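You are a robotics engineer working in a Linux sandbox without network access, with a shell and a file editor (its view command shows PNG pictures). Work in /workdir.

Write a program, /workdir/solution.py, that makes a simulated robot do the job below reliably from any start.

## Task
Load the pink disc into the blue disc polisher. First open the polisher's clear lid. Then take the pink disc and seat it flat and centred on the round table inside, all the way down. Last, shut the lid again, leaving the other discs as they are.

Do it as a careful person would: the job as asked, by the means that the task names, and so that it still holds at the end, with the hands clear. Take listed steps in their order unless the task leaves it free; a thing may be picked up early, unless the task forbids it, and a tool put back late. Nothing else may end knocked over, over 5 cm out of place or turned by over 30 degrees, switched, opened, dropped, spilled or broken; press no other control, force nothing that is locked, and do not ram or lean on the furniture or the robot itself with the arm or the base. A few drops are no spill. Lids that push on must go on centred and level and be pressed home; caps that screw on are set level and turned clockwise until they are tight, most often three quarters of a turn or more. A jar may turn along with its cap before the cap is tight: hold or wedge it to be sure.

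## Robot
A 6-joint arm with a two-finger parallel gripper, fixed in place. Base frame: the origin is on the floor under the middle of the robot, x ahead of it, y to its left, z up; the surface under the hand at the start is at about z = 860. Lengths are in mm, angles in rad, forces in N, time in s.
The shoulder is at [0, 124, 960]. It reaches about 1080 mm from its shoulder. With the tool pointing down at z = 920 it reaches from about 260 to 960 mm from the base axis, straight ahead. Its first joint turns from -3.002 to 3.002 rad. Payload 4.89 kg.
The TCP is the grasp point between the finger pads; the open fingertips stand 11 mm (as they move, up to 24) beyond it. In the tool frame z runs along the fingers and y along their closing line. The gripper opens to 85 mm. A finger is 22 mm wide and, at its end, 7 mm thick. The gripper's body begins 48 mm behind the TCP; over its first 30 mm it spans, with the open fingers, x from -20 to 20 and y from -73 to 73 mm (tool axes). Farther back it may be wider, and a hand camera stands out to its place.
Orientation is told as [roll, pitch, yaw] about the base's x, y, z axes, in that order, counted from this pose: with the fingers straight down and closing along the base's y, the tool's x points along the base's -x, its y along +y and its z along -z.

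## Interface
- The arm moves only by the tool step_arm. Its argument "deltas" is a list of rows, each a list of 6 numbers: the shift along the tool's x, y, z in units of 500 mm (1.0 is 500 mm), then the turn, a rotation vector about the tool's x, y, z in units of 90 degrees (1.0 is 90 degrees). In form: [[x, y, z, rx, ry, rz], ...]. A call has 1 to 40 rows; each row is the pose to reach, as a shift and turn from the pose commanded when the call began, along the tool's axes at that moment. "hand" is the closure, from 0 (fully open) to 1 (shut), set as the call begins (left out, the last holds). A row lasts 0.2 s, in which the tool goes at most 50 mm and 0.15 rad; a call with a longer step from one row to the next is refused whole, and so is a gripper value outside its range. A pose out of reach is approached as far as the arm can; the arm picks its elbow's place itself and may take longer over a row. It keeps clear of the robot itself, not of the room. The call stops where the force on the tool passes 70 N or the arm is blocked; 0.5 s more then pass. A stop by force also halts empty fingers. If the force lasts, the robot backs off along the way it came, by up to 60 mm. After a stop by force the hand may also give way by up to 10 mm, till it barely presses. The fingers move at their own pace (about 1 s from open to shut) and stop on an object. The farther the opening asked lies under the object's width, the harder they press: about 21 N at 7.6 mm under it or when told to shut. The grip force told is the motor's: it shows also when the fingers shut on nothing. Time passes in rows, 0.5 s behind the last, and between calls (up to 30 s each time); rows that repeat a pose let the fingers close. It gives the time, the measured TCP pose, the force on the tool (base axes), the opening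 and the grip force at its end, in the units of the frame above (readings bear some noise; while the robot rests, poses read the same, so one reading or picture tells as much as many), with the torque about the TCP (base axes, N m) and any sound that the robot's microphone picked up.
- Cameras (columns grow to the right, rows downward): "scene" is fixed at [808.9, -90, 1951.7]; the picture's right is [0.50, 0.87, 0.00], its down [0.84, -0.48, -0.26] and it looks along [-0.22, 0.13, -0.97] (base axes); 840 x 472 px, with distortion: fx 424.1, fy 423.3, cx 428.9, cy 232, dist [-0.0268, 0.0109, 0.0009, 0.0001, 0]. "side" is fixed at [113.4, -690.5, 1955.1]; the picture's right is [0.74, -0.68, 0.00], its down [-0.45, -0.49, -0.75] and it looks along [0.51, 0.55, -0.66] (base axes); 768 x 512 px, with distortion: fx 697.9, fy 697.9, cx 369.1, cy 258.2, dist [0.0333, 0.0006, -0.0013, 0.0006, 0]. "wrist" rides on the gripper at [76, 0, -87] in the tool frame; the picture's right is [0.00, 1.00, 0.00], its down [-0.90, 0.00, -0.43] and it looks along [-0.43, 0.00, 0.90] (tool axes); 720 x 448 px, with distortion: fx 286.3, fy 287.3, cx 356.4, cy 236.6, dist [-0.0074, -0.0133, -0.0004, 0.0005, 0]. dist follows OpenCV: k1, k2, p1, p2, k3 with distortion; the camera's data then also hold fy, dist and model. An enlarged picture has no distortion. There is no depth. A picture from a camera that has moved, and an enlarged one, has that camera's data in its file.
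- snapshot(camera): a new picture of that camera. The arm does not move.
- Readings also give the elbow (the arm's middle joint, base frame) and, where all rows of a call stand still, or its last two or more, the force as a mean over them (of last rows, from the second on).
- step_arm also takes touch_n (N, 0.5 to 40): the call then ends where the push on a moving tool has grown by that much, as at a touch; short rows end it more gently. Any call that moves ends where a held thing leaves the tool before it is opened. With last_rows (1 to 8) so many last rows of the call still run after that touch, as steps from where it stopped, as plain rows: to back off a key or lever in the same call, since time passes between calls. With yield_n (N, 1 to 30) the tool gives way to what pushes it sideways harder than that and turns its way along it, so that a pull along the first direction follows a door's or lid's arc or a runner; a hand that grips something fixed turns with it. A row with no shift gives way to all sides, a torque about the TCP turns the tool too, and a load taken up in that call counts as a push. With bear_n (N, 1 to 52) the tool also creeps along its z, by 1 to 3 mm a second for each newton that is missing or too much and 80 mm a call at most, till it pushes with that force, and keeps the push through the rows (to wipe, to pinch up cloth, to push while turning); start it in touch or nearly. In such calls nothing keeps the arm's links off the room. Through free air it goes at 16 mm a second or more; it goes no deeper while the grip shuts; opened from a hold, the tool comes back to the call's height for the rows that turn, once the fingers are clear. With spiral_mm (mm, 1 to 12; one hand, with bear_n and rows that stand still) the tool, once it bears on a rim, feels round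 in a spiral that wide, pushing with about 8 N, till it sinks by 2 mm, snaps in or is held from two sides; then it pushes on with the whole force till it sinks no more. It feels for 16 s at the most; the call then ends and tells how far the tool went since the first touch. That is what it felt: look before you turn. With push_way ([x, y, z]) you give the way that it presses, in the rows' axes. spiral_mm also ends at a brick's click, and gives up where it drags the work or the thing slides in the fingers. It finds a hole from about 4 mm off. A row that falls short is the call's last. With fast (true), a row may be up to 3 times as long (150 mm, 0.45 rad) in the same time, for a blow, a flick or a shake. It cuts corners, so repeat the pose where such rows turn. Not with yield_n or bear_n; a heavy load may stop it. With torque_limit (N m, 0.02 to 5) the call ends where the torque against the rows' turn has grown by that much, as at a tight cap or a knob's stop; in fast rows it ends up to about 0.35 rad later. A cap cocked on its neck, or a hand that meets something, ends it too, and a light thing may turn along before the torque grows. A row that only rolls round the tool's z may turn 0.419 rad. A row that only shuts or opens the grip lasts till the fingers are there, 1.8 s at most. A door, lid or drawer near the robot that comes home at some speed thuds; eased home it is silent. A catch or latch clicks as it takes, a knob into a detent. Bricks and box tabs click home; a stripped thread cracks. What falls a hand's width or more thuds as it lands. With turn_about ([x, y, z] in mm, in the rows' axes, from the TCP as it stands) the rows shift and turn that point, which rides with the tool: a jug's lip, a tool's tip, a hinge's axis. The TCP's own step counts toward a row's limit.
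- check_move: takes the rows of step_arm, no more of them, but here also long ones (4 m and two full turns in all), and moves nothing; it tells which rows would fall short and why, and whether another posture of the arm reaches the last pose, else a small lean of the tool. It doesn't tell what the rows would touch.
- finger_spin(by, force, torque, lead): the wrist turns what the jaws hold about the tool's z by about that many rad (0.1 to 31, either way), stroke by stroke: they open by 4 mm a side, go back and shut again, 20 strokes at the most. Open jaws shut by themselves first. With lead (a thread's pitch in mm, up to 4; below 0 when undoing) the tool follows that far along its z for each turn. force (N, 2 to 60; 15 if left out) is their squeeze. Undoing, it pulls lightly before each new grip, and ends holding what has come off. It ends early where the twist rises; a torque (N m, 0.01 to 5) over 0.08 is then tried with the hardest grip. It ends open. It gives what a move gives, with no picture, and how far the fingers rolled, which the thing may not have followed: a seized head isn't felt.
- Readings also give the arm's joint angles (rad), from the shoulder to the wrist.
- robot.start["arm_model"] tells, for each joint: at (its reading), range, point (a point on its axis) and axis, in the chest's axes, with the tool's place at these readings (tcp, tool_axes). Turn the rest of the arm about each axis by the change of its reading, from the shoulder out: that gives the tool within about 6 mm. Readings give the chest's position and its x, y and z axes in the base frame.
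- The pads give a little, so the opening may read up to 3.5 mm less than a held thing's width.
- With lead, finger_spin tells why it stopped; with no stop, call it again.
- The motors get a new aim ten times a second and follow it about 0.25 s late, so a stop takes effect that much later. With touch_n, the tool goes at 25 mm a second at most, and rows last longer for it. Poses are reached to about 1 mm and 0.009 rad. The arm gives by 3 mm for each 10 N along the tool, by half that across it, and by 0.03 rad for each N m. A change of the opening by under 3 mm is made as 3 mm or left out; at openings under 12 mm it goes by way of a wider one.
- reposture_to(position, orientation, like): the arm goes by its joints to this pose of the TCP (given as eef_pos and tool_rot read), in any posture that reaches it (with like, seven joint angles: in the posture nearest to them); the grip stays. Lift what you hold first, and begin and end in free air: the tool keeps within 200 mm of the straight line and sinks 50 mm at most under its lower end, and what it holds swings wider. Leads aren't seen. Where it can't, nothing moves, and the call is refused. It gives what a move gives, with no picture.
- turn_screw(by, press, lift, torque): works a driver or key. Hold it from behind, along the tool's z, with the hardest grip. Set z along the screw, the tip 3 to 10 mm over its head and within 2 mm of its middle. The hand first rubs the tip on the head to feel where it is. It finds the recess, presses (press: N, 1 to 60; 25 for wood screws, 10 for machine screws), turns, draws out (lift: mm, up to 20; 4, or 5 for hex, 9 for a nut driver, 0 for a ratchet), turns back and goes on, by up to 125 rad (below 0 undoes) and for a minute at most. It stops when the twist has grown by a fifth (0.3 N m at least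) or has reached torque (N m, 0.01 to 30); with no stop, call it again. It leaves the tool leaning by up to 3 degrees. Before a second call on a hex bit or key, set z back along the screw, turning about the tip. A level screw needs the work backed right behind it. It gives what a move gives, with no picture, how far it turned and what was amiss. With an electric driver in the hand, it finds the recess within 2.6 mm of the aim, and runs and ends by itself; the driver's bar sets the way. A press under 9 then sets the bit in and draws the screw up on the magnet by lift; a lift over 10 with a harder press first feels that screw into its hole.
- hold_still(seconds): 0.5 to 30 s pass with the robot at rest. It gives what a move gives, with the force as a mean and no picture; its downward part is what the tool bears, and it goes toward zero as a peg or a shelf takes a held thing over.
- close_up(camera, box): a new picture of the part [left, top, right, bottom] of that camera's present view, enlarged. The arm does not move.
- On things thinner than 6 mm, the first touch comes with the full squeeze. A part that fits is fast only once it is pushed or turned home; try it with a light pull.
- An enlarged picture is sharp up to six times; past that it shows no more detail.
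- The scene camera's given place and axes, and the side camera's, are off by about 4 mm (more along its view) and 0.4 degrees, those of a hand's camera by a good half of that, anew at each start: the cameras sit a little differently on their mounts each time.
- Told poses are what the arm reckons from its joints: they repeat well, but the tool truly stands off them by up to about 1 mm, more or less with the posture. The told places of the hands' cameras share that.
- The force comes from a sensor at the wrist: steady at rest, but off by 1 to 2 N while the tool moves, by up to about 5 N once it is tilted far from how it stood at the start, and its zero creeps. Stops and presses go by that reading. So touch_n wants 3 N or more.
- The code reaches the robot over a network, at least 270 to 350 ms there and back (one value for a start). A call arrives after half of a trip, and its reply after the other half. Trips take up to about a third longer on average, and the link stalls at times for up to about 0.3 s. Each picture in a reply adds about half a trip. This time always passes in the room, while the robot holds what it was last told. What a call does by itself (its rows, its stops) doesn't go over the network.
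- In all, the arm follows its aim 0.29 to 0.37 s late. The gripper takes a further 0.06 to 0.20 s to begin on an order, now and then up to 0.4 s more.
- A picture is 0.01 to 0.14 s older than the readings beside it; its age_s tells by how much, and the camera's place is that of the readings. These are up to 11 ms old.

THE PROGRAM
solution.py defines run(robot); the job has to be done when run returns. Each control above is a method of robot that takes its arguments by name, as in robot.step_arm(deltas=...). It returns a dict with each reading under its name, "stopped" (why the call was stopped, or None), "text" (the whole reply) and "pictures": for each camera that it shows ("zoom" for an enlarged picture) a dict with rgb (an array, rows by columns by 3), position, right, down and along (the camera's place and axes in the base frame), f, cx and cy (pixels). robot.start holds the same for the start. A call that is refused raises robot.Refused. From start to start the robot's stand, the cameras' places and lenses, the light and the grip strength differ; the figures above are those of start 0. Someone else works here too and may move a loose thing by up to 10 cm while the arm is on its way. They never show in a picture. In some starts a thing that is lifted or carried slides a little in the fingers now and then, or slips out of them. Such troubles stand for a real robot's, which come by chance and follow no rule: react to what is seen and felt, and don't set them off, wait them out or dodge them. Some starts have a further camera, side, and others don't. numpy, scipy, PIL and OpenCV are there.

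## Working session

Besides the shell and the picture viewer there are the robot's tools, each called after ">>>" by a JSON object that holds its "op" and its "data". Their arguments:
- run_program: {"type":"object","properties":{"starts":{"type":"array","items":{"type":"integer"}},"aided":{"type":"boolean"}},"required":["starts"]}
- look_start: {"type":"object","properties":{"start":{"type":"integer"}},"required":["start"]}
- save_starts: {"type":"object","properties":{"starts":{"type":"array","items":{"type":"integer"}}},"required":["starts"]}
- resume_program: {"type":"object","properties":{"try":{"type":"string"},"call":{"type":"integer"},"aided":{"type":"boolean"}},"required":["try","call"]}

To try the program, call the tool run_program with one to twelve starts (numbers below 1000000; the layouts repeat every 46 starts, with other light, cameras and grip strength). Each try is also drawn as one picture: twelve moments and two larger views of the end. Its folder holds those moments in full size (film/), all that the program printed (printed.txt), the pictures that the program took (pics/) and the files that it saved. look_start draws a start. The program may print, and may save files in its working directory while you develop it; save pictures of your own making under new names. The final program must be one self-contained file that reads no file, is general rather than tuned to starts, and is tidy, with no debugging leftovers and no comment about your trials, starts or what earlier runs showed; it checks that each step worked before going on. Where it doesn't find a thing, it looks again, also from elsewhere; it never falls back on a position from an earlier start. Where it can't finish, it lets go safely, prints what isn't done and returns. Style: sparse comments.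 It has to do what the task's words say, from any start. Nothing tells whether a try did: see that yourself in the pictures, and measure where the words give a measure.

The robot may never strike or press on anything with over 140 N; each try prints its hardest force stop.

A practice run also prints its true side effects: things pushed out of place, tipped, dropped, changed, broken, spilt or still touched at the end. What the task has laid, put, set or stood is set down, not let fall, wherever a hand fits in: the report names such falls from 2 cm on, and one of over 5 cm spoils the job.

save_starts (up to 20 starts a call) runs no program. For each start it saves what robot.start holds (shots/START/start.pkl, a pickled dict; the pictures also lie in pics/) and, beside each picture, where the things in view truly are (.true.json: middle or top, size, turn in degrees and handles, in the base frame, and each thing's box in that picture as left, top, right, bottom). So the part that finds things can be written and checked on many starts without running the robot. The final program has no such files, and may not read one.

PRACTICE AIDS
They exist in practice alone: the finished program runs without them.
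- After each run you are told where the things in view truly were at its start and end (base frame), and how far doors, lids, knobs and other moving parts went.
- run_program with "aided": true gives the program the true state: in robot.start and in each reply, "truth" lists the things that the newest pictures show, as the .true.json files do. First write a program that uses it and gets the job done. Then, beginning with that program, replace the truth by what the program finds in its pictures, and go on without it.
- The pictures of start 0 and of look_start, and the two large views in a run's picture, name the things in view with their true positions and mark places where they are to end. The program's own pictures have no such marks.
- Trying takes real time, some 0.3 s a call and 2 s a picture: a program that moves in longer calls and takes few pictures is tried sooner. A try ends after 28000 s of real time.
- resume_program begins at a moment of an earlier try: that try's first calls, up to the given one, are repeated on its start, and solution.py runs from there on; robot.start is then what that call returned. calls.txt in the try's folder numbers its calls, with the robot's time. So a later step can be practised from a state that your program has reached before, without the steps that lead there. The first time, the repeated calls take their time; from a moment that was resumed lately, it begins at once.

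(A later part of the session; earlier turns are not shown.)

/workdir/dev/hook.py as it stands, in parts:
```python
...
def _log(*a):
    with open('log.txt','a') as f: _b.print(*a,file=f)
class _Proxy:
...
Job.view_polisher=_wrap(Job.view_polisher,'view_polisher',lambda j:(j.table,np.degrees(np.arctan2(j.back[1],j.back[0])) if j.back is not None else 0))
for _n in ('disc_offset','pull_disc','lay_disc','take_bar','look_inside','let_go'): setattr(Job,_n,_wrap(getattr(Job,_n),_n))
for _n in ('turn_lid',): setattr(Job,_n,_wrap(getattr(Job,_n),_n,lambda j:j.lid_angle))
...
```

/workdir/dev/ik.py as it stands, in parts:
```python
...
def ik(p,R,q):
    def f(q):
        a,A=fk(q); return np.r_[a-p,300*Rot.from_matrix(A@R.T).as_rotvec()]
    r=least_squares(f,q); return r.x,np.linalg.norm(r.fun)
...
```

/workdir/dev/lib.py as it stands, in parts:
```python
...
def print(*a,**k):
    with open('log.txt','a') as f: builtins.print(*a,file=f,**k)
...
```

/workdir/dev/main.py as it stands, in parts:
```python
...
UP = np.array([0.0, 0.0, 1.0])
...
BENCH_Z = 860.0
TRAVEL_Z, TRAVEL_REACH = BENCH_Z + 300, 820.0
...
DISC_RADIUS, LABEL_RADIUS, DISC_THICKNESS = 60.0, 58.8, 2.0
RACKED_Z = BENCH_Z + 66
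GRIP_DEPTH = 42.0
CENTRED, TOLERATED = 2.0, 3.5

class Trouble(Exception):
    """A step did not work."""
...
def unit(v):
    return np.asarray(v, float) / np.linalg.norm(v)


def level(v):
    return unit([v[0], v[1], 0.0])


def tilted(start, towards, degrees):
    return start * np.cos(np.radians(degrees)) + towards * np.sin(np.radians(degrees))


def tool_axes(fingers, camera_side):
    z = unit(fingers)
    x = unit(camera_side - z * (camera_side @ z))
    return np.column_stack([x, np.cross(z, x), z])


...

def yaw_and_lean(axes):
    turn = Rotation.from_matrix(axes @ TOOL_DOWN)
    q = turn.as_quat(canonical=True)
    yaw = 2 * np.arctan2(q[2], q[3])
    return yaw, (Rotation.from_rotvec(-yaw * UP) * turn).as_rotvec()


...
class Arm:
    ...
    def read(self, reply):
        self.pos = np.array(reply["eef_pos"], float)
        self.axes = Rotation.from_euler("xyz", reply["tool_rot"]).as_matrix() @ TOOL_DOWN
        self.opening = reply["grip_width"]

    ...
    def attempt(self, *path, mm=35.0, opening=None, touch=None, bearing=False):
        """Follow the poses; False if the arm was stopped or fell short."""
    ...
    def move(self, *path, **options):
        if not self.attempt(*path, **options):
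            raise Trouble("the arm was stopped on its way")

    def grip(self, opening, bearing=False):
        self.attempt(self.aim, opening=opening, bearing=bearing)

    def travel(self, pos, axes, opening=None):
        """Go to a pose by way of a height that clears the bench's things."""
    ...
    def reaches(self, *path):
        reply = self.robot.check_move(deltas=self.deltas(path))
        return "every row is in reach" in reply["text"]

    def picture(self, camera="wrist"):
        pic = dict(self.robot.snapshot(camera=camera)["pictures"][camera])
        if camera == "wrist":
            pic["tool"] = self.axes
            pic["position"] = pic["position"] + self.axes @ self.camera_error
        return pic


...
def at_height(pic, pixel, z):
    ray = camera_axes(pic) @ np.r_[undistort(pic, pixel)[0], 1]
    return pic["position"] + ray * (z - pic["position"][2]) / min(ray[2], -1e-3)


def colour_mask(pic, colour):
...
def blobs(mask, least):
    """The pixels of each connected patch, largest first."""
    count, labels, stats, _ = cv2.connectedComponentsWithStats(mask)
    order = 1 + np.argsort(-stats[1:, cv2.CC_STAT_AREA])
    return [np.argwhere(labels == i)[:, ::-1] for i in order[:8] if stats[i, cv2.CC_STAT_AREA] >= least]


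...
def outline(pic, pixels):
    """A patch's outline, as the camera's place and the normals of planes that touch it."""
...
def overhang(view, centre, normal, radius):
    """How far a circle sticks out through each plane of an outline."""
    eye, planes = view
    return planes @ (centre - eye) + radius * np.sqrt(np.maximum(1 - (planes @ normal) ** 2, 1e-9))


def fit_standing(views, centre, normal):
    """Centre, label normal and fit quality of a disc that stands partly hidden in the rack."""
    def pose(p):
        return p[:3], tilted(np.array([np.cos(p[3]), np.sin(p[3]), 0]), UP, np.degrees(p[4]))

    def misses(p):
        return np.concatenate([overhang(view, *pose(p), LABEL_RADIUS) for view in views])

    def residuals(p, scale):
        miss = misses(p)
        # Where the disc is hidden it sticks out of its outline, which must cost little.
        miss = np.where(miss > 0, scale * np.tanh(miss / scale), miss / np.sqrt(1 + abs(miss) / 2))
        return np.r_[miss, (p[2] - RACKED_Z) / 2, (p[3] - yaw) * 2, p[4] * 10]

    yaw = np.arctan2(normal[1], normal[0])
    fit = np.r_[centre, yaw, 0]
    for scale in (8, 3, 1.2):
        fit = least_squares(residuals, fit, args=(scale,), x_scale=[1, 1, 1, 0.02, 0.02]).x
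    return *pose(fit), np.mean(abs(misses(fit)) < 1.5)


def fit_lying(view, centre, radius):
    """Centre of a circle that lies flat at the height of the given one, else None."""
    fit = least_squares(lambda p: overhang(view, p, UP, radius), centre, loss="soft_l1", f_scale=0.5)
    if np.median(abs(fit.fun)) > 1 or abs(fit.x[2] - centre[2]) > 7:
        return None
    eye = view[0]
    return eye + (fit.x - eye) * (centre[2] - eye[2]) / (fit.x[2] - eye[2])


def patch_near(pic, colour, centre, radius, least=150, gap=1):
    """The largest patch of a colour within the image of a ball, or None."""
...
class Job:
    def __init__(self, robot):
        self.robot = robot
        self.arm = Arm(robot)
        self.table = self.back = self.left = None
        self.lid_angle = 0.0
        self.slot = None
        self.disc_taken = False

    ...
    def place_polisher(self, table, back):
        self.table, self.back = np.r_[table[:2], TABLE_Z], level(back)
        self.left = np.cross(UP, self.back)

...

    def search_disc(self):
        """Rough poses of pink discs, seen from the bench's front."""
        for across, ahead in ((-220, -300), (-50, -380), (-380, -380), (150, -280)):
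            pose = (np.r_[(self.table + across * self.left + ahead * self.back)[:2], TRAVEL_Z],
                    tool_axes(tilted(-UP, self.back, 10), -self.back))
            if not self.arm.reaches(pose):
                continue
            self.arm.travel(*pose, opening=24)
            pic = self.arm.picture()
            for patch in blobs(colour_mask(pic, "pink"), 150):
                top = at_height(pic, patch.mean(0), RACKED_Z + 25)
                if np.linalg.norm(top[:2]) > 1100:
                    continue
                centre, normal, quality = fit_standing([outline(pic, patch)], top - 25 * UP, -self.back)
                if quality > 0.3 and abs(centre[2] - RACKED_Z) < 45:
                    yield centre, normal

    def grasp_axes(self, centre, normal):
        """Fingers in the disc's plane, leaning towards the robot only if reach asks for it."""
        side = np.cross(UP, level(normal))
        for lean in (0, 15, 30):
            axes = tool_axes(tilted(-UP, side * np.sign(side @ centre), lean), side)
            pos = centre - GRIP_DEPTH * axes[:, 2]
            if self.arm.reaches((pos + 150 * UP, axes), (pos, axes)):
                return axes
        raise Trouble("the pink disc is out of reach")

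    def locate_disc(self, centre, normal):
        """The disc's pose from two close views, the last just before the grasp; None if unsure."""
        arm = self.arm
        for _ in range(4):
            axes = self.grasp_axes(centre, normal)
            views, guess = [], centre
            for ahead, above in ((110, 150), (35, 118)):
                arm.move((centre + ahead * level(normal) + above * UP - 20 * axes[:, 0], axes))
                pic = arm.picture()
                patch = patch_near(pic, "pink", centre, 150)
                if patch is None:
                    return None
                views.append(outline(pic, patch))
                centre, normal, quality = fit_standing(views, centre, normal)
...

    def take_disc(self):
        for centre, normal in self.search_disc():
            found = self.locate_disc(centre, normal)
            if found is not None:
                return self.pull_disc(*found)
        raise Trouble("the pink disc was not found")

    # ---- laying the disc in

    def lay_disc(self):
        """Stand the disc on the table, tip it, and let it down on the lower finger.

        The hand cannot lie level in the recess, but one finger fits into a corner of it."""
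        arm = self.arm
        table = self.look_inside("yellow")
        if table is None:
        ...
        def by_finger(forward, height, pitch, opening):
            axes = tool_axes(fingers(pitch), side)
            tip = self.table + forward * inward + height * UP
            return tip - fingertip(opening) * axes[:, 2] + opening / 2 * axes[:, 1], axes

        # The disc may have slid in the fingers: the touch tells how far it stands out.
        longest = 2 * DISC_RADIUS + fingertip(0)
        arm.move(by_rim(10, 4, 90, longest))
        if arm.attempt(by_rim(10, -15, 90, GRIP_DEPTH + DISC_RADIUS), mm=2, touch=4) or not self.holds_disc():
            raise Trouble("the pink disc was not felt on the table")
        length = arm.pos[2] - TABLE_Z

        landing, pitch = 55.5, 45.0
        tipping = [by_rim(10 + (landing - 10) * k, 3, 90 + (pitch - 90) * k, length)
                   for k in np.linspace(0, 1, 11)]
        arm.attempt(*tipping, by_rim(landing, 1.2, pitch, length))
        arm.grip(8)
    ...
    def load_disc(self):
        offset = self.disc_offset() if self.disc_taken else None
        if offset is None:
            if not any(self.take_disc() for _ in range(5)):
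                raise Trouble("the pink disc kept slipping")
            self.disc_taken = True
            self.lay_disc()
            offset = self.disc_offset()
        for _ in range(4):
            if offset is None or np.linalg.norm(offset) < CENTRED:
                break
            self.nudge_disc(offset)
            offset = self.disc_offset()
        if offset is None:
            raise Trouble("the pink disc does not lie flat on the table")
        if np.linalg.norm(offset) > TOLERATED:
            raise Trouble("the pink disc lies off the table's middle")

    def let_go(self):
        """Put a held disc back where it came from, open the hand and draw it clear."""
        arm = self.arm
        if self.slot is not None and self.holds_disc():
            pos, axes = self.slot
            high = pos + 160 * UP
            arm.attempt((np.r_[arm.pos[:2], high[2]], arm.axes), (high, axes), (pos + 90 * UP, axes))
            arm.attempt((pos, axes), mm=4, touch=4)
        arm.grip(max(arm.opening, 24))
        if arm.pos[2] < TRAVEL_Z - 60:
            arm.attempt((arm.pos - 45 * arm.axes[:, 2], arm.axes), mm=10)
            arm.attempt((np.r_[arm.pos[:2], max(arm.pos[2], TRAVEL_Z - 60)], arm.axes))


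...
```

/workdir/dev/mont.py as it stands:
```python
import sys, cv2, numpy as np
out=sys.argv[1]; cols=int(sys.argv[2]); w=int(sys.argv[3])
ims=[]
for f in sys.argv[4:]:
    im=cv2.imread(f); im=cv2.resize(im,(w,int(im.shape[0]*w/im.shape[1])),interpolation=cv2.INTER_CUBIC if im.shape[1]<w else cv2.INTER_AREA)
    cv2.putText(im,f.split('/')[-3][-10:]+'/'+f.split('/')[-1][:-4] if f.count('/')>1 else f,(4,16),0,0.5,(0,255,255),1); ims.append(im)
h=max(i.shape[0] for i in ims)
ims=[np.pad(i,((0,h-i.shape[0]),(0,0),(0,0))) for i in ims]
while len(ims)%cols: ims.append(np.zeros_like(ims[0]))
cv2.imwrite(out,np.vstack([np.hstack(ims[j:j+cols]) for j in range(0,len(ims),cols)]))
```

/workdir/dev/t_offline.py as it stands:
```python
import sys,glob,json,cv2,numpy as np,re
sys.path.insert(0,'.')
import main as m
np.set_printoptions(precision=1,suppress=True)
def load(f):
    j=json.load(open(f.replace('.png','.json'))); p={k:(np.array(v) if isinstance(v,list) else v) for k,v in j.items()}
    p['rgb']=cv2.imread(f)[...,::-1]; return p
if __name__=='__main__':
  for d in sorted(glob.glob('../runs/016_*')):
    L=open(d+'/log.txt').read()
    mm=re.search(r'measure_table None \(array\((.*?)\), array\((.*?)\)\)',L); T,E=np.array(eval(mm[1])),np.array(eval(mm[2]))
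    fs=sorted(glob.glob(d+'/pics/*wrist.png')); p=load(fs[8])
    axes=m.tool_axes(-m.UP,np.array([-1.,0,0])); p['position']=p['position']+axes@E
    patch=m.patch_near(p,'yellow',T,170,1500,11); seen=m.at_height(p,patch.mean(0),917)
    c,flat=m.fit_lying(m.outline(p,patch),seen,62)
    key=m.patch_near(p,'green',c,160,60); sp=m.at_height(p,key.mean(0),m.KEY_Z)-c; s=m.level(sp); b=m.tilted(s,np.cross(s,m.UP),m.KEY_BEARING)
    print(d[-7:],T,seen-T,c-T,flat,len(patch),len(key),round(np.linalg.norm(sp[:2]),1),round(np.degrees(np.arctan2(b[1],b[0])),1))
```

View /tmp/m2.png

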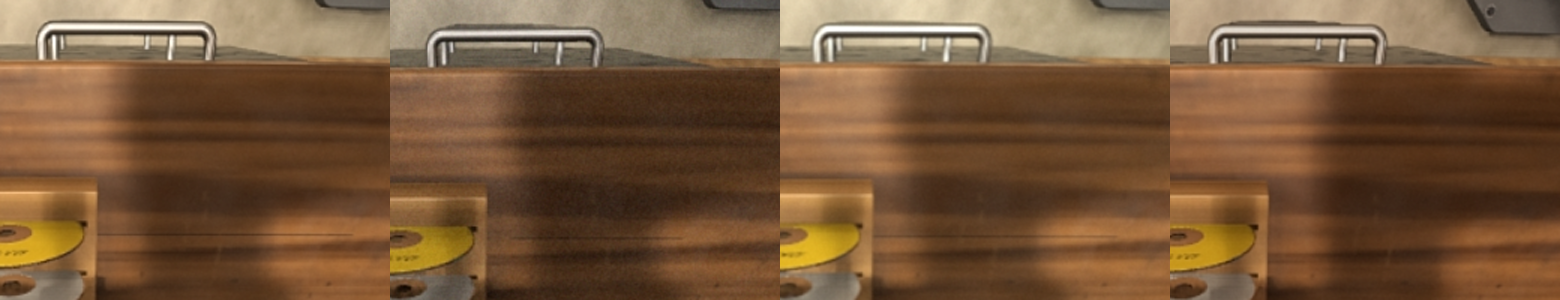

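```bash
cd /workdir; python3 - <<'E'
import cv2,glob,numpy as np
ims=[]
for s in (14,19,24,28):
    f=sorted(glob.glob(f'runs/017_start{s}/pics/*wrist.png'))[-1]
    ims.append(cv2.resize(cv2.imread(f)[130:330,200:400],None,fx=1.6,fy=1.6,interpolation=cv2.INTER_CUBIC))
cv2.imwrite('/tmp/m2.png',np.hstack(ims))
E
cd dev; cat > t3.py <<'E'
from t_offline import *
u=m.unit([1,1,0]); v=m.unit([-1,1,0])
for s,t in ((14,(845,-160,960)),(19,(814,-176,947)),(24,(860,-141,946)),(28,(792,-178,960))):
    p=load(sorted(glob.glob(f'../runs/017_start{s}/pics/*wrist.png'))[-1]); t=np.array(t)
    for patch in m.blobs(m.colour_mask(p,'pink'),30):
        top=m.at_height(p,patch.mean(0),951); c,n,q=m.fit_standing([m.outline(p,patch)],top-25*m.UP,-u)
        print(s,len(patch),np.array([(c-t)@u,(c-t)@v,(c-t)[2]]),round(np.degrees(np.arcsin(n[2]))),round(q,2))
E
python3 t3.py
```

```text
14 3559 [ 10.8  -4.5 -18. ] 14 0.17
14 273 [ 228.5 -531.9  -34. ] -10 0.5
14 153 [ 162.3 -599.1  -34. ] 11 0.85
14 125 [-113.3 -210.4  -34. ] -4 0.52
14 50 [ -46.1 -318.2  -34. ] -1 0.52
14 44 [ -90.5 -217.1  -34. ] -3 0.52
19 281 [ 279.1 -540.   -20.9] -22 0.48
19 156 [ 105.9 -418.5  -21. ] -3 0.47
19 119 [ -68.6 -209.1  -21. ] -8 0.48
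19 118 [-21.9  38.4 -21. ] -5 0.32
19 79 [ -53.8 -228.6  -21. ] -5 0.52
19 49 [-24.6  -6.3 -21. ] -6 0.42
24 3906 [ 0.1 -3.6 -3.2] 30 0.57
24 281 [ 207.1 -549.5  -20. ] -10 0.5
24 152 [ 138.  -614.3  -20. ] 11 0.85
24 106 [-135.7 -210.   -20. ] -8 0.52
24 56 [-118.5 -228.2  -20. ] 0 0.52
24 44 [ -72.1 -324.8  -20. ] -1 0.52
28 3517 [  9.6  -1.9 -17.9] 14 0.18
28 293 [ 222.3 -546.4  -33.9] -10 0.5
28 151 [  67.2 -429.5  -34. ] -5 0.45
28 122 [-114.2 -235.   -34. ] -4 0.52
28 55 [ -47.4 -340.7  -34. ] -1 0.52
28 53 [ -91.5 -241.8  -34. ] -2 0.52
28 51 [  20.3 -535.4  -34. ] -9 0.85
```

View /tmp/m2.png

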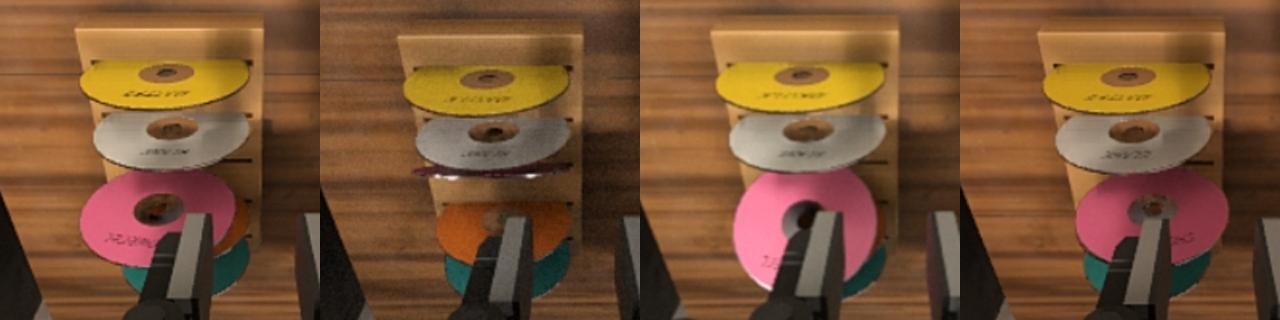

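```bash
cd /workdir/dev; cat > hook_views.py <<'E'

def run(robot):
    P=_Proxy(robot); job=Job(P); arm=job.arm
    job.place_polisher(np.array([750,156,917.]),[1,1,0]); u,v=job.back,job.left
    for across,ahead,z,pitch in ((-220,-330,1080,45),(-150,-310,1050,55)):
        arm.move((np.r_[(job.table+across*v+ahead*u)[:2],z],tool_axes(tilted(-UP,u,pitch),-u)),opening=60); arm.picture()
    c=np.array([814,-176,947.]); n=tilted(-u,UP,-30); up=tilted(UP,-u,30); axes=tool_axes(-up,-v)
    for ahead,above in ((110,150),(35,118)):
        arm.move((c+ahead*n+above*up-20*axes[:,0],axes),opening=24); arm.picture()
E
cat main.py hook.py hook_views.py > ../solution.py; tail -3 ../runs/017_start19/calls.txt
```

```text
10 25.7 s step_arm
11 26.1 s snapshot
12 26.6 s snapshot
```

>>> {"op": "resume_program", "data": {"try": "017_start19", "call": 12, "aided": true}}

```text
start 19: the program crashed; ended at 36 s after 5 calls; force stops 0; side effects: none; picture: runs/018_start19/film.png
truly, at the start (base frame, mm): disc polisher lid middle [747.0, 153.0, 940.0], turned to -0.0 degrees (shut 0.0, open 100.0); disc middle [832.0, -157.0, 926.0], turned -45.0 degrees; disc polisher well top [750.0, 156.0, 917.0], turned -45.0 degrees
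truly, at the end (base frame, mm): disc polisher lid middle [747.0, 153.0, 940.0], turned to -0.0 degrees (shut 0.0, open 100.0); disc middle [814.0, -176.0, 947.0], turned -45.0 degrees; disc polisher well top [750.0, 156.0, 917.0], turned -45.0 degrees; disc middle [769.0, -221.0, 926.0], turned -45.0 degrees; disc middle [800.0, -190.0, 926.0], turned -45.0 degrees; disc stand middle [834.0, -155.0, 880.0], turned -45.0 degrees; disc middle [864.0, -126.0, 926.0], turned -45.0 degrees; disc middle [896.0, -94.0, 926.0], turned -45.0 degrees; disc polisher clean key middle [709.0, 44.0, 939.0], slid to -0.0 (shut 0.0, open 3.0); transfer bench third top drawer middle [767.0, -82.0, 692.0], slid to 0.0 (shut 0.0, open 400.0); disc polisher repair key middle [638.0, 115.0, 939.0], slid to -0.0 (shut 0.0, open 3.0); disc polisher middle [735.0, 142.0, 897.0], turned -45.0 degrees
truly, parts that move: disc polisher lid turns from 0 (shut) to 100 (open) degrees: -0 at the start, -0 to -0 on the way, -0 at the end; disc polisher clean key slides from 0 (shut) to 3 (open) mm: -0 at the start, -0 to -0 on the way, -0 at the end; disc polisher repair key slides from 0 (shut) to 3 (open) mm: -0 at the start, -0 to -0 on the way, -0 at the end; transfer bench third top drawer slides from 0 (shut) to 400 (open) mm: 0 at the start, 0 to 0 on the way, 0 at the end; disc copier verify key slides from 0 (shut) to 3 (open) mm: -0 at the start, -0 to -0 on the way, -0 at the end
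Traceback (most recent call last):
  File "solution.py", line 737, in run
    arm.move((c+ahead*n+above*up-20*axes[:,0],axes),opening=24); arm.picture()
    ~~~~~~~~^^^^^^^^^^^^^^^^^^^^^^^^^^^^^^^^^^^^^^^^^^^^^^^^^^^
  File "solution.py", line 126, in move
    raise Trouble("the arm was stopped on its way")
<run_path>.Trouble: the arm was stopped on its way
```

```bash
cd /workdir; ls -d runs/018*; python3 dev/mont.py /tmp/m2.png 2 560 $(ls runs/018*/pics/*wrist.png | tail -4)
```

```text
runs/018_start19
```

View /tmp/m2.png

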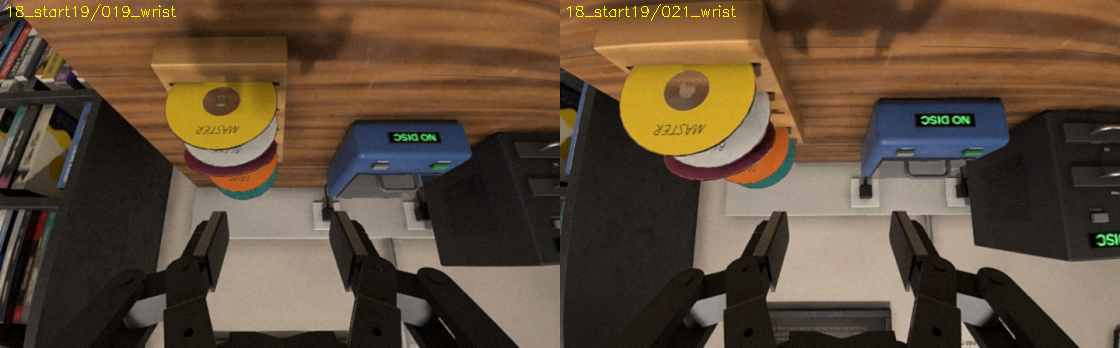

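```bash
cd /workdir/dev; tail -1 ../runs/018_start19/log.txt | cut -c1-330; python3 - <<'E'
s=open('main.py').read()
old=s[s.index("def fit_standing("):s.index("def fit_lying(")]
new='''def fit_standing(views, near, normal):
    """Centre, label normal and fit quality of a partly hidden disc, in the likeliest of its rests."""
    def pose(p):
        return p[:3], tilted(np.array([np.cos(p[3]), np.sin(p[3]), 0]), UP, np.degrees(p[4]))

    def misses(p):
        return np.concatenate([overhang(view, *pose(p), LABEL_RADIUS) for view in views])

    def residuals(p, scale, foot, lean):
        miss = misses(p)
        # Where the disc is hidden it sticks out of its outline, which must cost little.
        miss = np.where(miss > 0, scale * np.tanh(miss / scale), miss / np.sqrt(1 + abs(miss) / 2))
        return np.r_[miss, (p[2] - DISC_RADIUS * np.cos(p[4]) - foot) / 2, (p[3] - yaw) * 2, (p[4] - lean) * 10]

    yaw, fits = np.arctan2(normal[1], normal[0]), []
    for foot, lean in RESTS:
        fit = np.r_[near[:2], foot + DISC_RADIUS * np.cos(lean), yaw, lean]
        for scale in (8, 3, 1.2):
            fit = least_squares(residuals, fit, args=(scale, foot, lean), x_scale=[1, 1, 1, 0.02, 0.02]).x
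        fits.append((*pose(fit), np.mean(abs(misses(fit)) < 1.5)))
    return max(fits, key=lambda fit: fit[2])


'''
s=s.replace(old,new).replace('''RACKED_Z = BENCH_Z + 66
''','''SLOT_FLOOR_Z, RACK_TOP_Z = BENCH_Z + 6, BENCH_Z + 40
# A disc's foot and lean: in a slot, upright on the rack, or against either neighbour.
RESTS = ((SLOT_FLOOR_Z, 0.0), (RACK_TOP_Z, 0.0), (RACK_TOP_Z - 4, 0.52), (RACK_TOP_Z - 4, -0.52))
''')
open('main.py','w').write(s)
E
cat > t3.py <<'E'
from t_offline import *
import time
u=m.unit([1,1,0]); v=m.unit([-1,1,0])
def show(tag,views,near,t):
    R=m.RESTS; out=[]
    for r in R:
        m.RESTS=(r,); c,n,q=m.fit_standing(views,near,-u)
        out.append('%s t%d q%.2f |'%(np.round([(c-t)@u,(c-t)@v,(c-t)[2]]).astype(int),round(np.degrees(np.arcsin(n[2]))),q))
    m.RESTS=R; print(tag,*out)
def one(f):
    p=load(f); patch=m.blobs(m.colour_mask(p,'pink'),30)[0]; return m.outline(p,patch),m.at_height(p,patch.mean(0),960),len(patch)
for s,t in ((14,(845,-160,960)),(24,(860,-141,946)),(28,(792,-178,960))):
    o,near,n=one(sorted(glob.glob(f'../runs/017_start{s}/pics/*wrist.png'))[-1]); show((s,n),[o],near,np.array(t))
t=np.array((814,-176,947)); O=[one(f) for f in sorted(glob.glob('../runs/018_start19/pics/*wrist.png'))[-2:]]
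for o,near,n in O: show((19,n),[o],near,t)
show('both',[o[0] for o in O],t,t)
for s,t in ((19,(832,-157,926)),(22,(868,-193,926)),(23,(797,-193,926))):
    fs=sorted(glob.glob(f'../runs/016_start{s}/pics/*wrist.png')); O=[one(f) for f in fs[5:8]]; t=np.array(t)
    show((s,O[0][2]),[O[0][0]],O[0][1],t); show('  1',[O[1][0]],t,t); t0=time.time(); show('  2',[O[1][0],O[2][0]],t,t)
print(time.time()-t0)
E
python3 t3.py
```

```text
   !! Trouble the arm was stopped on its way
(14, 3559) [ 10  -4 -15] t7 q0.32 | [-2  0  0] t0 q0.93 | [-1 -1 -1] t1 q0.92 | [-2  0 -1] t0 q0.93 |
(24, 3906) [-1 -3 -4] t25 q0.52 | [-9 -2  7] t24 q0.80 | [-7 -2  5] t27 q0.78 | [-10  -1   7] t22 q0.82 |
(28, 3517) [  9  -1 -15] t5 q0.35 | [-3  1  0] t0 q0.95 | [-2  1 -1] t1 q0.95 | [-2  1 -1] t0 q0.95 |
(19, 1501) [  4  -3 -11] t-1 q0.22 | [ 9 -1 -2] t-32 q0.77 | [ 4 -3  0] t31 q0.22 | [10 -2 -2] t-32 q0.77 |
(19, 2340) [-3 -3 -9] t-1 q0.25 | [ 9 -3  0] t-32 q0.75 | [7 0 1] t30 q0.28 | [ 9 -3  0] t-32 q0.75 |
both [-7 -1 -8] t-2 q0.27 | [ 7 -1  1] t-33 q0.68 | [ 7 -2  0] t-32 q0.65 | [ 7 -1  1] t-33 q0.68 |
(19, 2220) [ 3 -1 -2] t-3 q0.83 | [-18  12  33] t-9 q0.52 | [-15  11  29] t-8 q0.50 | [-16  11  29] t-9 q0.52 |
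  1 [ 1  1 -1] t-3 q0.92 | [-12   1  33] t-6 q0.53 | [-10   1  29] t-5 q0.50 | [8 0 5] t-45 q0.87 |
  2 [ 1  1 -3] t-2 q0.93 | [-5  0 32] t7 q0.24 | [-2  1 25] t22 q0.23 | [-5  0 28] t2 q0.25 |
(22, 2154) [ 1  3 -2] t-4 q0.85 | [-21  16  33] t-9 q0.50 | [-18  15  29] t-8 q0.50 | [-18  14  29] t-9 q0.50 |
  1 [-2  0 -3] t-3 q0.92 | [-15   4  33] t-6 q0.52 | [-13   4  29] t-5 q0.50 | [ 2  1 13] t-43 q0.58 |
  2 [-2  0 -3] t-3 q0.73 | [-9  3 33] t6 q0.23 | [-5  4 26] t20 q0.19 | [-9  2 28] t2 q0.23 |
(23, 2286) [ 0 -1  2] t-2 q0.80 | [-18  11  33] t-9 q0.53 | [-15   9  28] t-8 q0.55 | [-16   9  29] t-9 q0.57 |
  1 [0 0 3] t-2 q0.90 | [ 7 -1 10] t-47 q0.92 | [-3  1 23] t27 q0.23 | [ 8 -1  9] t-47 q0.92 |
  2 [-1  1  3] t-2 q0.94 | [-5  0 32] t6 q0.30 | [-4  1 27] t19 q0.26 | [-5  0 27] t2 q0.33 |
0.10038924217224121
```

```bash
cd /workdir/dev; tail -2 ../runs/018_start19/log.txt | head -1 | cut -c1-330; cat > t4.py <<'E'
from ik import *
import main as m
u=m.unit([1,1,0]); v=m.unit([-1,1,0]); UP=m.UP
for D in ((833,-228),(868,-122),(868,-193),(797,-193),(832,-157)):
  for tilt,du in ((-30,-26),(30,30),(0,5)):
    c=np.r_[D,947 if tilt else 960]+du*u; n=m.tilted(-u,UP,tilt); up=m.tilted(UP,u,tilt); row=[]
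    for cam in (-v,v):
      for lean in (0,15,30):
        ax=m.tool_axes(m.tilted(-up,-v,lean),cam); ok=''; q6=[]
        for p in (c+110*n+150*up-20*ax[:,0],c+35*n+118*up-20*ax[:,0],c-66*ax[:,2]):
            q,e=ik(p,ax,np.array([-0.3,0.6,0.8,1.2,1.57,-2.7 if cam@v<0 else 0.4])); ok+='.' if e<1 else 'X'; q6.append(q[5])
        row.append(ok+'%5.2f'%min(q6))
    print(D,tilt,*row,sep='  ')
E
python3 t4.py
```

```text
5 run 36.3 [ 678.6 -274.8 1023.7] f [-1.2  0.5  1. ] w 23.9 q6 -3.061  ['out of reach, approached as far as the arm can: row 16 (row 16: joint 6 at its end (1 is at the shoulder); short by 7.0 mm and 0.105 rad)']
```

```bash
cd /workdir/dev; grep -n "def print" -A2 lib.py; sed -i 's/^import main as m/import main as m; from builtins import print/' t4.py; python3 t4.py
```

```text
5:def print(*a,**k):
6-    with open('log.txt','a') as f: builtins.print(*a,file=f,**k)
7-R0 = np.diag([-1.0, 1.0, -1.0])
(833, -228)  -30  ...-3.25  ...-3.10  ...-2.93  ...-0.11  ... 0.04  ... 0.19
(833, -228)  30  XXX-2.63  ...-2.69  ...-2.84  XXX 0.47  XX. 0.42  ... 0.28
(833, -228)  0  ...-2.94  ...-2.92  ...-2.93  ... 0.20  ... 0.21  ... 0.20
(868, -122)  -30  ...-3.08  ...-2.92  ...-2.77  ... 0.06  ... 0.21  ... 0.35
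(868, -122)  30  XXX-2.51  XX.-2.53  ...-2.66  XXX 0.58  XX. 0.55  ... 0.46
(868, -122)  0  ...-2.79  ...-2.77  ...-2.77  ... 0.34  ... 0.36  ... 0.35
(868, -193)  -30  ...-3.17  ...-3.01  ...-2.85  ...-0.03  ... 0.12  ... 0.27
(868, -193)  30  XXX-2.60  XX.-2.63  ...-2.78  XXX 0.49  XX. 0.45  ... 0.35
(868, -193)  0  ...-2.87  ...-2.86  ...-2.86  ... 0.26  ... 0.27  ... 0.27
(797, -193)  -30  ...-3.26  ...-3.11  ...-2.94  ...-0.11  ... 0.03  ... 0.19
(797, -193)  30  XX.-2.57  ...-2.65  ...-2.80  XX. 0.53  ... 0.47  ... 0.32
(797, -193)  0  ...-2.92  ...-2.91  ...-2.91  ... 0.21  ... 0.22  ... 0.22
(832, -157)  -30  ...-3.17  ...-3.01  ...-2.85  ...-0.03  ... 0.12  ... 0.27
(832, -157)  30  XXX-2.53  ...-2.59  ...-2.73  XXX 0.56  XX. 0.53  ... 0.40
(832, -157)  0  ...-2.85  ...-2.83  ...-2.84  ... 0.27  ... 0.29  ... 0.29
```

```bash
cd /workdir/dev; python3 - <<'E'
s=open('main.py').read()
s=s.replace('''        fits.append((*pose(fit), np.mean(abs(misses(fit)) < 1.5)))
    return max(fits, key=lambda fit: fit[2])
''','''        centre, face = pose(fit)
        faces_us = all(face @ (eye - centre) > 0 for eye, _ in views)
        quality = faces_us * np.mean(abs(misses(fit)) < 1.5)
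        fits.append((centre, face, quality if foot == SLOT_FLOOR_Z else 0.9 * quality))
    return max(fits, key=lambda fit: fit[2])
''')
s=s.replace("GRIP_DEPTH = 42.0\n","DEEP_GRIP, RIM_GRIP = 42.0, 68.0\nLIFT_Z = RACK_TOP_Z + 226\n")
s=s.replace('''def yaw_and_lean(axes):''','''def has_tipped(normal):
    return abs(normal[2]) > 0.2


def along_disc(normal, lean):
    """Tool axes in a standing disc's plane, with the fingers leaning sideways."""
    side = np.cross(UP, level(normal))
    down = np.cross(side, normal) if has_tipped(normal) else -UP
    return tool_axes(tilted(down, side, lean), side)


def close_views(centre, normal, lean):
    axes = along_disc(normal, lean)
    return [(centre + axes @ [-20, ahead, -above], axes) for ahead, above in ((110, 150), (35, 118))]


def yaw_and_lean(axes):''')
old=s[s.index("    def search_disc(self):"):s.index("    # ---- laying the disc in")]
new='''    def search_disc(self):
        """Rough poses of pink discs, seen from the bench's front."""
        for across, ahead, lower, pitch in ((-220, -300, 0, 10), (-220, -330, 80, 45), (-50, -380, 0, 10),
                                            (-380, -380, 0, 10), (150, -280, 0, 10)):
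            pose = (np.r_[(self.table + across * self.left + ahead * self.back)[:2], TRAVEL_Z - lower],
                    tool_axes(tilted(-UP, self.back, pitch), -self.back))
            if not self.arm.reaches(pose):
                continue
            self.arm.travel(*pose, opening=24)
            pic = self.arm.picture()
            for patch in blobs(colour_mask(pic, "pink"), 400):
                near = at_height(pic, patch.mean(0), RACK_TOP_Z + 60)
                if np.linalg.norm(near[:2]) > 1100:
                    continue
                centre, normal, quality = fit_standing([outline(pic, patch)], near, -self.back)
                if quality > 0.3 and np.linalg.norm(centre - near) < 110:
                    yield centre, normal

    def grasp_lean(self, centre, normal):
        """The least sideways lean of the fingers that brings the disc within reach, or None."""
        away = np.sign(np.cross(UP, normal) @ centre)
        for lean in away * np.array([0, 15, 30]):
            axes = along_disc(normal, lean)
            pos = centre - DEEP_GRIP * axes[:, 2]
            lifted = np.r_[pos[:2], LIFT_Z - 10], along_disc(level(normal), lean)
            if self.arm.reaches(*close_views(centre, normal, lean), (pos, axes), lifted):
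                return lean
        return None

    def locate_disc(self, centre, normal):
        """The disc's pose from two close views, the last just before the grasp; None if unsure."""
        for _ in range(4):
            lean = self.grasp_lean(centre, normal)
            if lean is None:
                return None
            views, guess = [], centre
            for view in range(2):
                self.arm.move(close_views(centre, normal, lean)[view])
                pic = self.arm.picture()
                patch = patch_near(pic, "pink", centre, 150)
                if patch is None:
                    return None
                views.append(outline(pic, patch))
                centre, normal, quality = fit_standing(views, centre, normal)
                if quality < 0.2 or np.linalg.norm(centre - guess) > 15:
                    break
            else:
                if quality > 0.35:
                    return centre - normal * DISC_THICKNESS / 2, normal, lean
        return None

    def holds_disc(self):
        return 0.5 < self.arm.opening < 5

    def grip_disc(self, centre, normal, lean, depth):
        arm, axes = self.arm, along_disc(normal, lean)
        pos = centre - depth * axes[:, 2]
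        clear = pos - (117 - depth) * along_disc(normal, 0)[:, 2], axes
        arm.move(clear, opening=24)
        if arm.attempt((pos, axes), mm=5, touch=4):
            arm.grip(0)
            if self.holds_disc():
                self.grasp = pos, axes
                return True
        arm.grip(24)
        arm.move(clear, mm=15)
        return False

    def set_down(self, pos, axes):
        """Lower the held disc till it stands, and let go."""
        arm = self.arm
        arm.attempt((pos - 3 * UP, axes), mm=3, touch=4)
        arm.grip(24)
        arm.attempt((arm.pos + 70 * UP, axes), mm=15)

    def stand_disc_up(self, centre, normal, lean):
        """A disc that leans on its neighbour offers only its rim: put it back into its slot."""
        arm = self.arm
        if self.slot is None or not self.grip_disc(centre, normal, lean, RIM_GRIP):
            return
        axes = along_disc(level(normal), lean)
        pos = self.slot - RIM_GRIP * axes[:, 2]
        arm.attempt((arm.pos + 15 * UP, arm.axes), (pos + 50 * UP, axes), mm=8)
        self.set_down(pos, axes)

    def pull_disc(self, centre, normal, lean):
        """Grip the disc deep by its faces, which stands it upright in its slot, and draw it out."""
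        arm = self.arm
        centre = centre + level(normal) * normal[2] * 35
        if centre[2] < RACK_TOP_Z + 45:
            self.slot = centre
        if not self.grip_disc(centre, normal, lean, DEEP_GRIP):
            return False
        pos, axes = self.grasp
        lifted = (arm.attempt((pos + 50 * UP, axes), mm=12) and self.holds_disc()
                  and arm.attempt((np.r_[pos[:2], LIFT_Z], axes), mm=25))
        if self.holds_disc():
            if not lifted:
                raise Trouble("the pink disc could not be drawn out")
            return True
        arm.grip(24)
        arm.attempt((np.r_[pos[:2], max(arm.pos[2], pos[2] + 75)], axes), mm=15)
        return False

    def take_disc(self):
        for centre, normal in self.search_disc():
            found = self.locate_disc(centre, normal)
            if found is None:
                continue
            if has_tipped(found[1]):
                self.stand_disc_up(*found)
                return False
            return self.pull_disc(*found)
        raise Trouble("the pink disc was not found")

'''
s=s.replace(old,new).replace("GRIP_DEPTH + DISC_RADIUS","DEEP_GRIP + DISC_RADIUS").replace("        self.slot = None\n","        self.slot = self.grasp = None\n")
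old=s[s.index("        if self.slot is not None and self.holds_disc():"):s.index("        arm.grip(max(arm.opening, 24))")]
new='''        if self.grasp is not None and self.holds_disc():
            pos, axes = self.grasp
            arm.attempt((np.r_[arm.pos[:2], LIFT_Z], arm.axes), (np.r_[pos[:2], LIFT_Z], axes), (pos + 90 * UP, axes))
            self.set_down(pos, axes)
'''
s=s.replace(old,new).replace("for _ in range(5)):\n                raise Trouble(\"the pink disc kept slipping\")","for _ in range(6)):\n                raise Trouble(\"the pink disc could not be taken\")")
assert 'GRIP_DEPTH' not in s and 'RACKED_Z' not in s
open('main.py','w').write(s)
h=open('hook.py').read()
h=h.replace("'let_go')","'let_go','grasp_lean','stand_disc_up')")
open('hook.py','w').write(h)
E
cat > hook_drop.py <<'E'

# ---- experiment: the first lift lets the disc go above its slot, a little to one side
_pull=Job.pull_disc; _n=[0]
def _dropping(self,centre,normal,lean):
    _n[0]+=1
    if _n[0]>1: return _pull(self,centre,normal,lean)
    arm=self.arm; centre=centre+level(normal)*normal[2]*35; self.slot=centre
    self.grip_disc(centre,normal,lean,DEEP_GRIP); pos,axes=self.grasp
    rs=np.random.RandomState(int(abs(centre[0])*1000)%100000); h=rs.uniform(60,100); off=rs.choice([-1,1])*rs.uniform(2,3.2)
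    arm.move((pos+40*UP,axes),(pos+h*UP+off*self.back,axes),mm=12); arm.grip(8); arm.move((pos+140*UP,axes),mm=15)
    _log('DROP',h,off); return False
Job.pull_disc=_dropping
E
cat main.py hook.py hook_drop.py > ../solution.py
```

```text
(no output)
```

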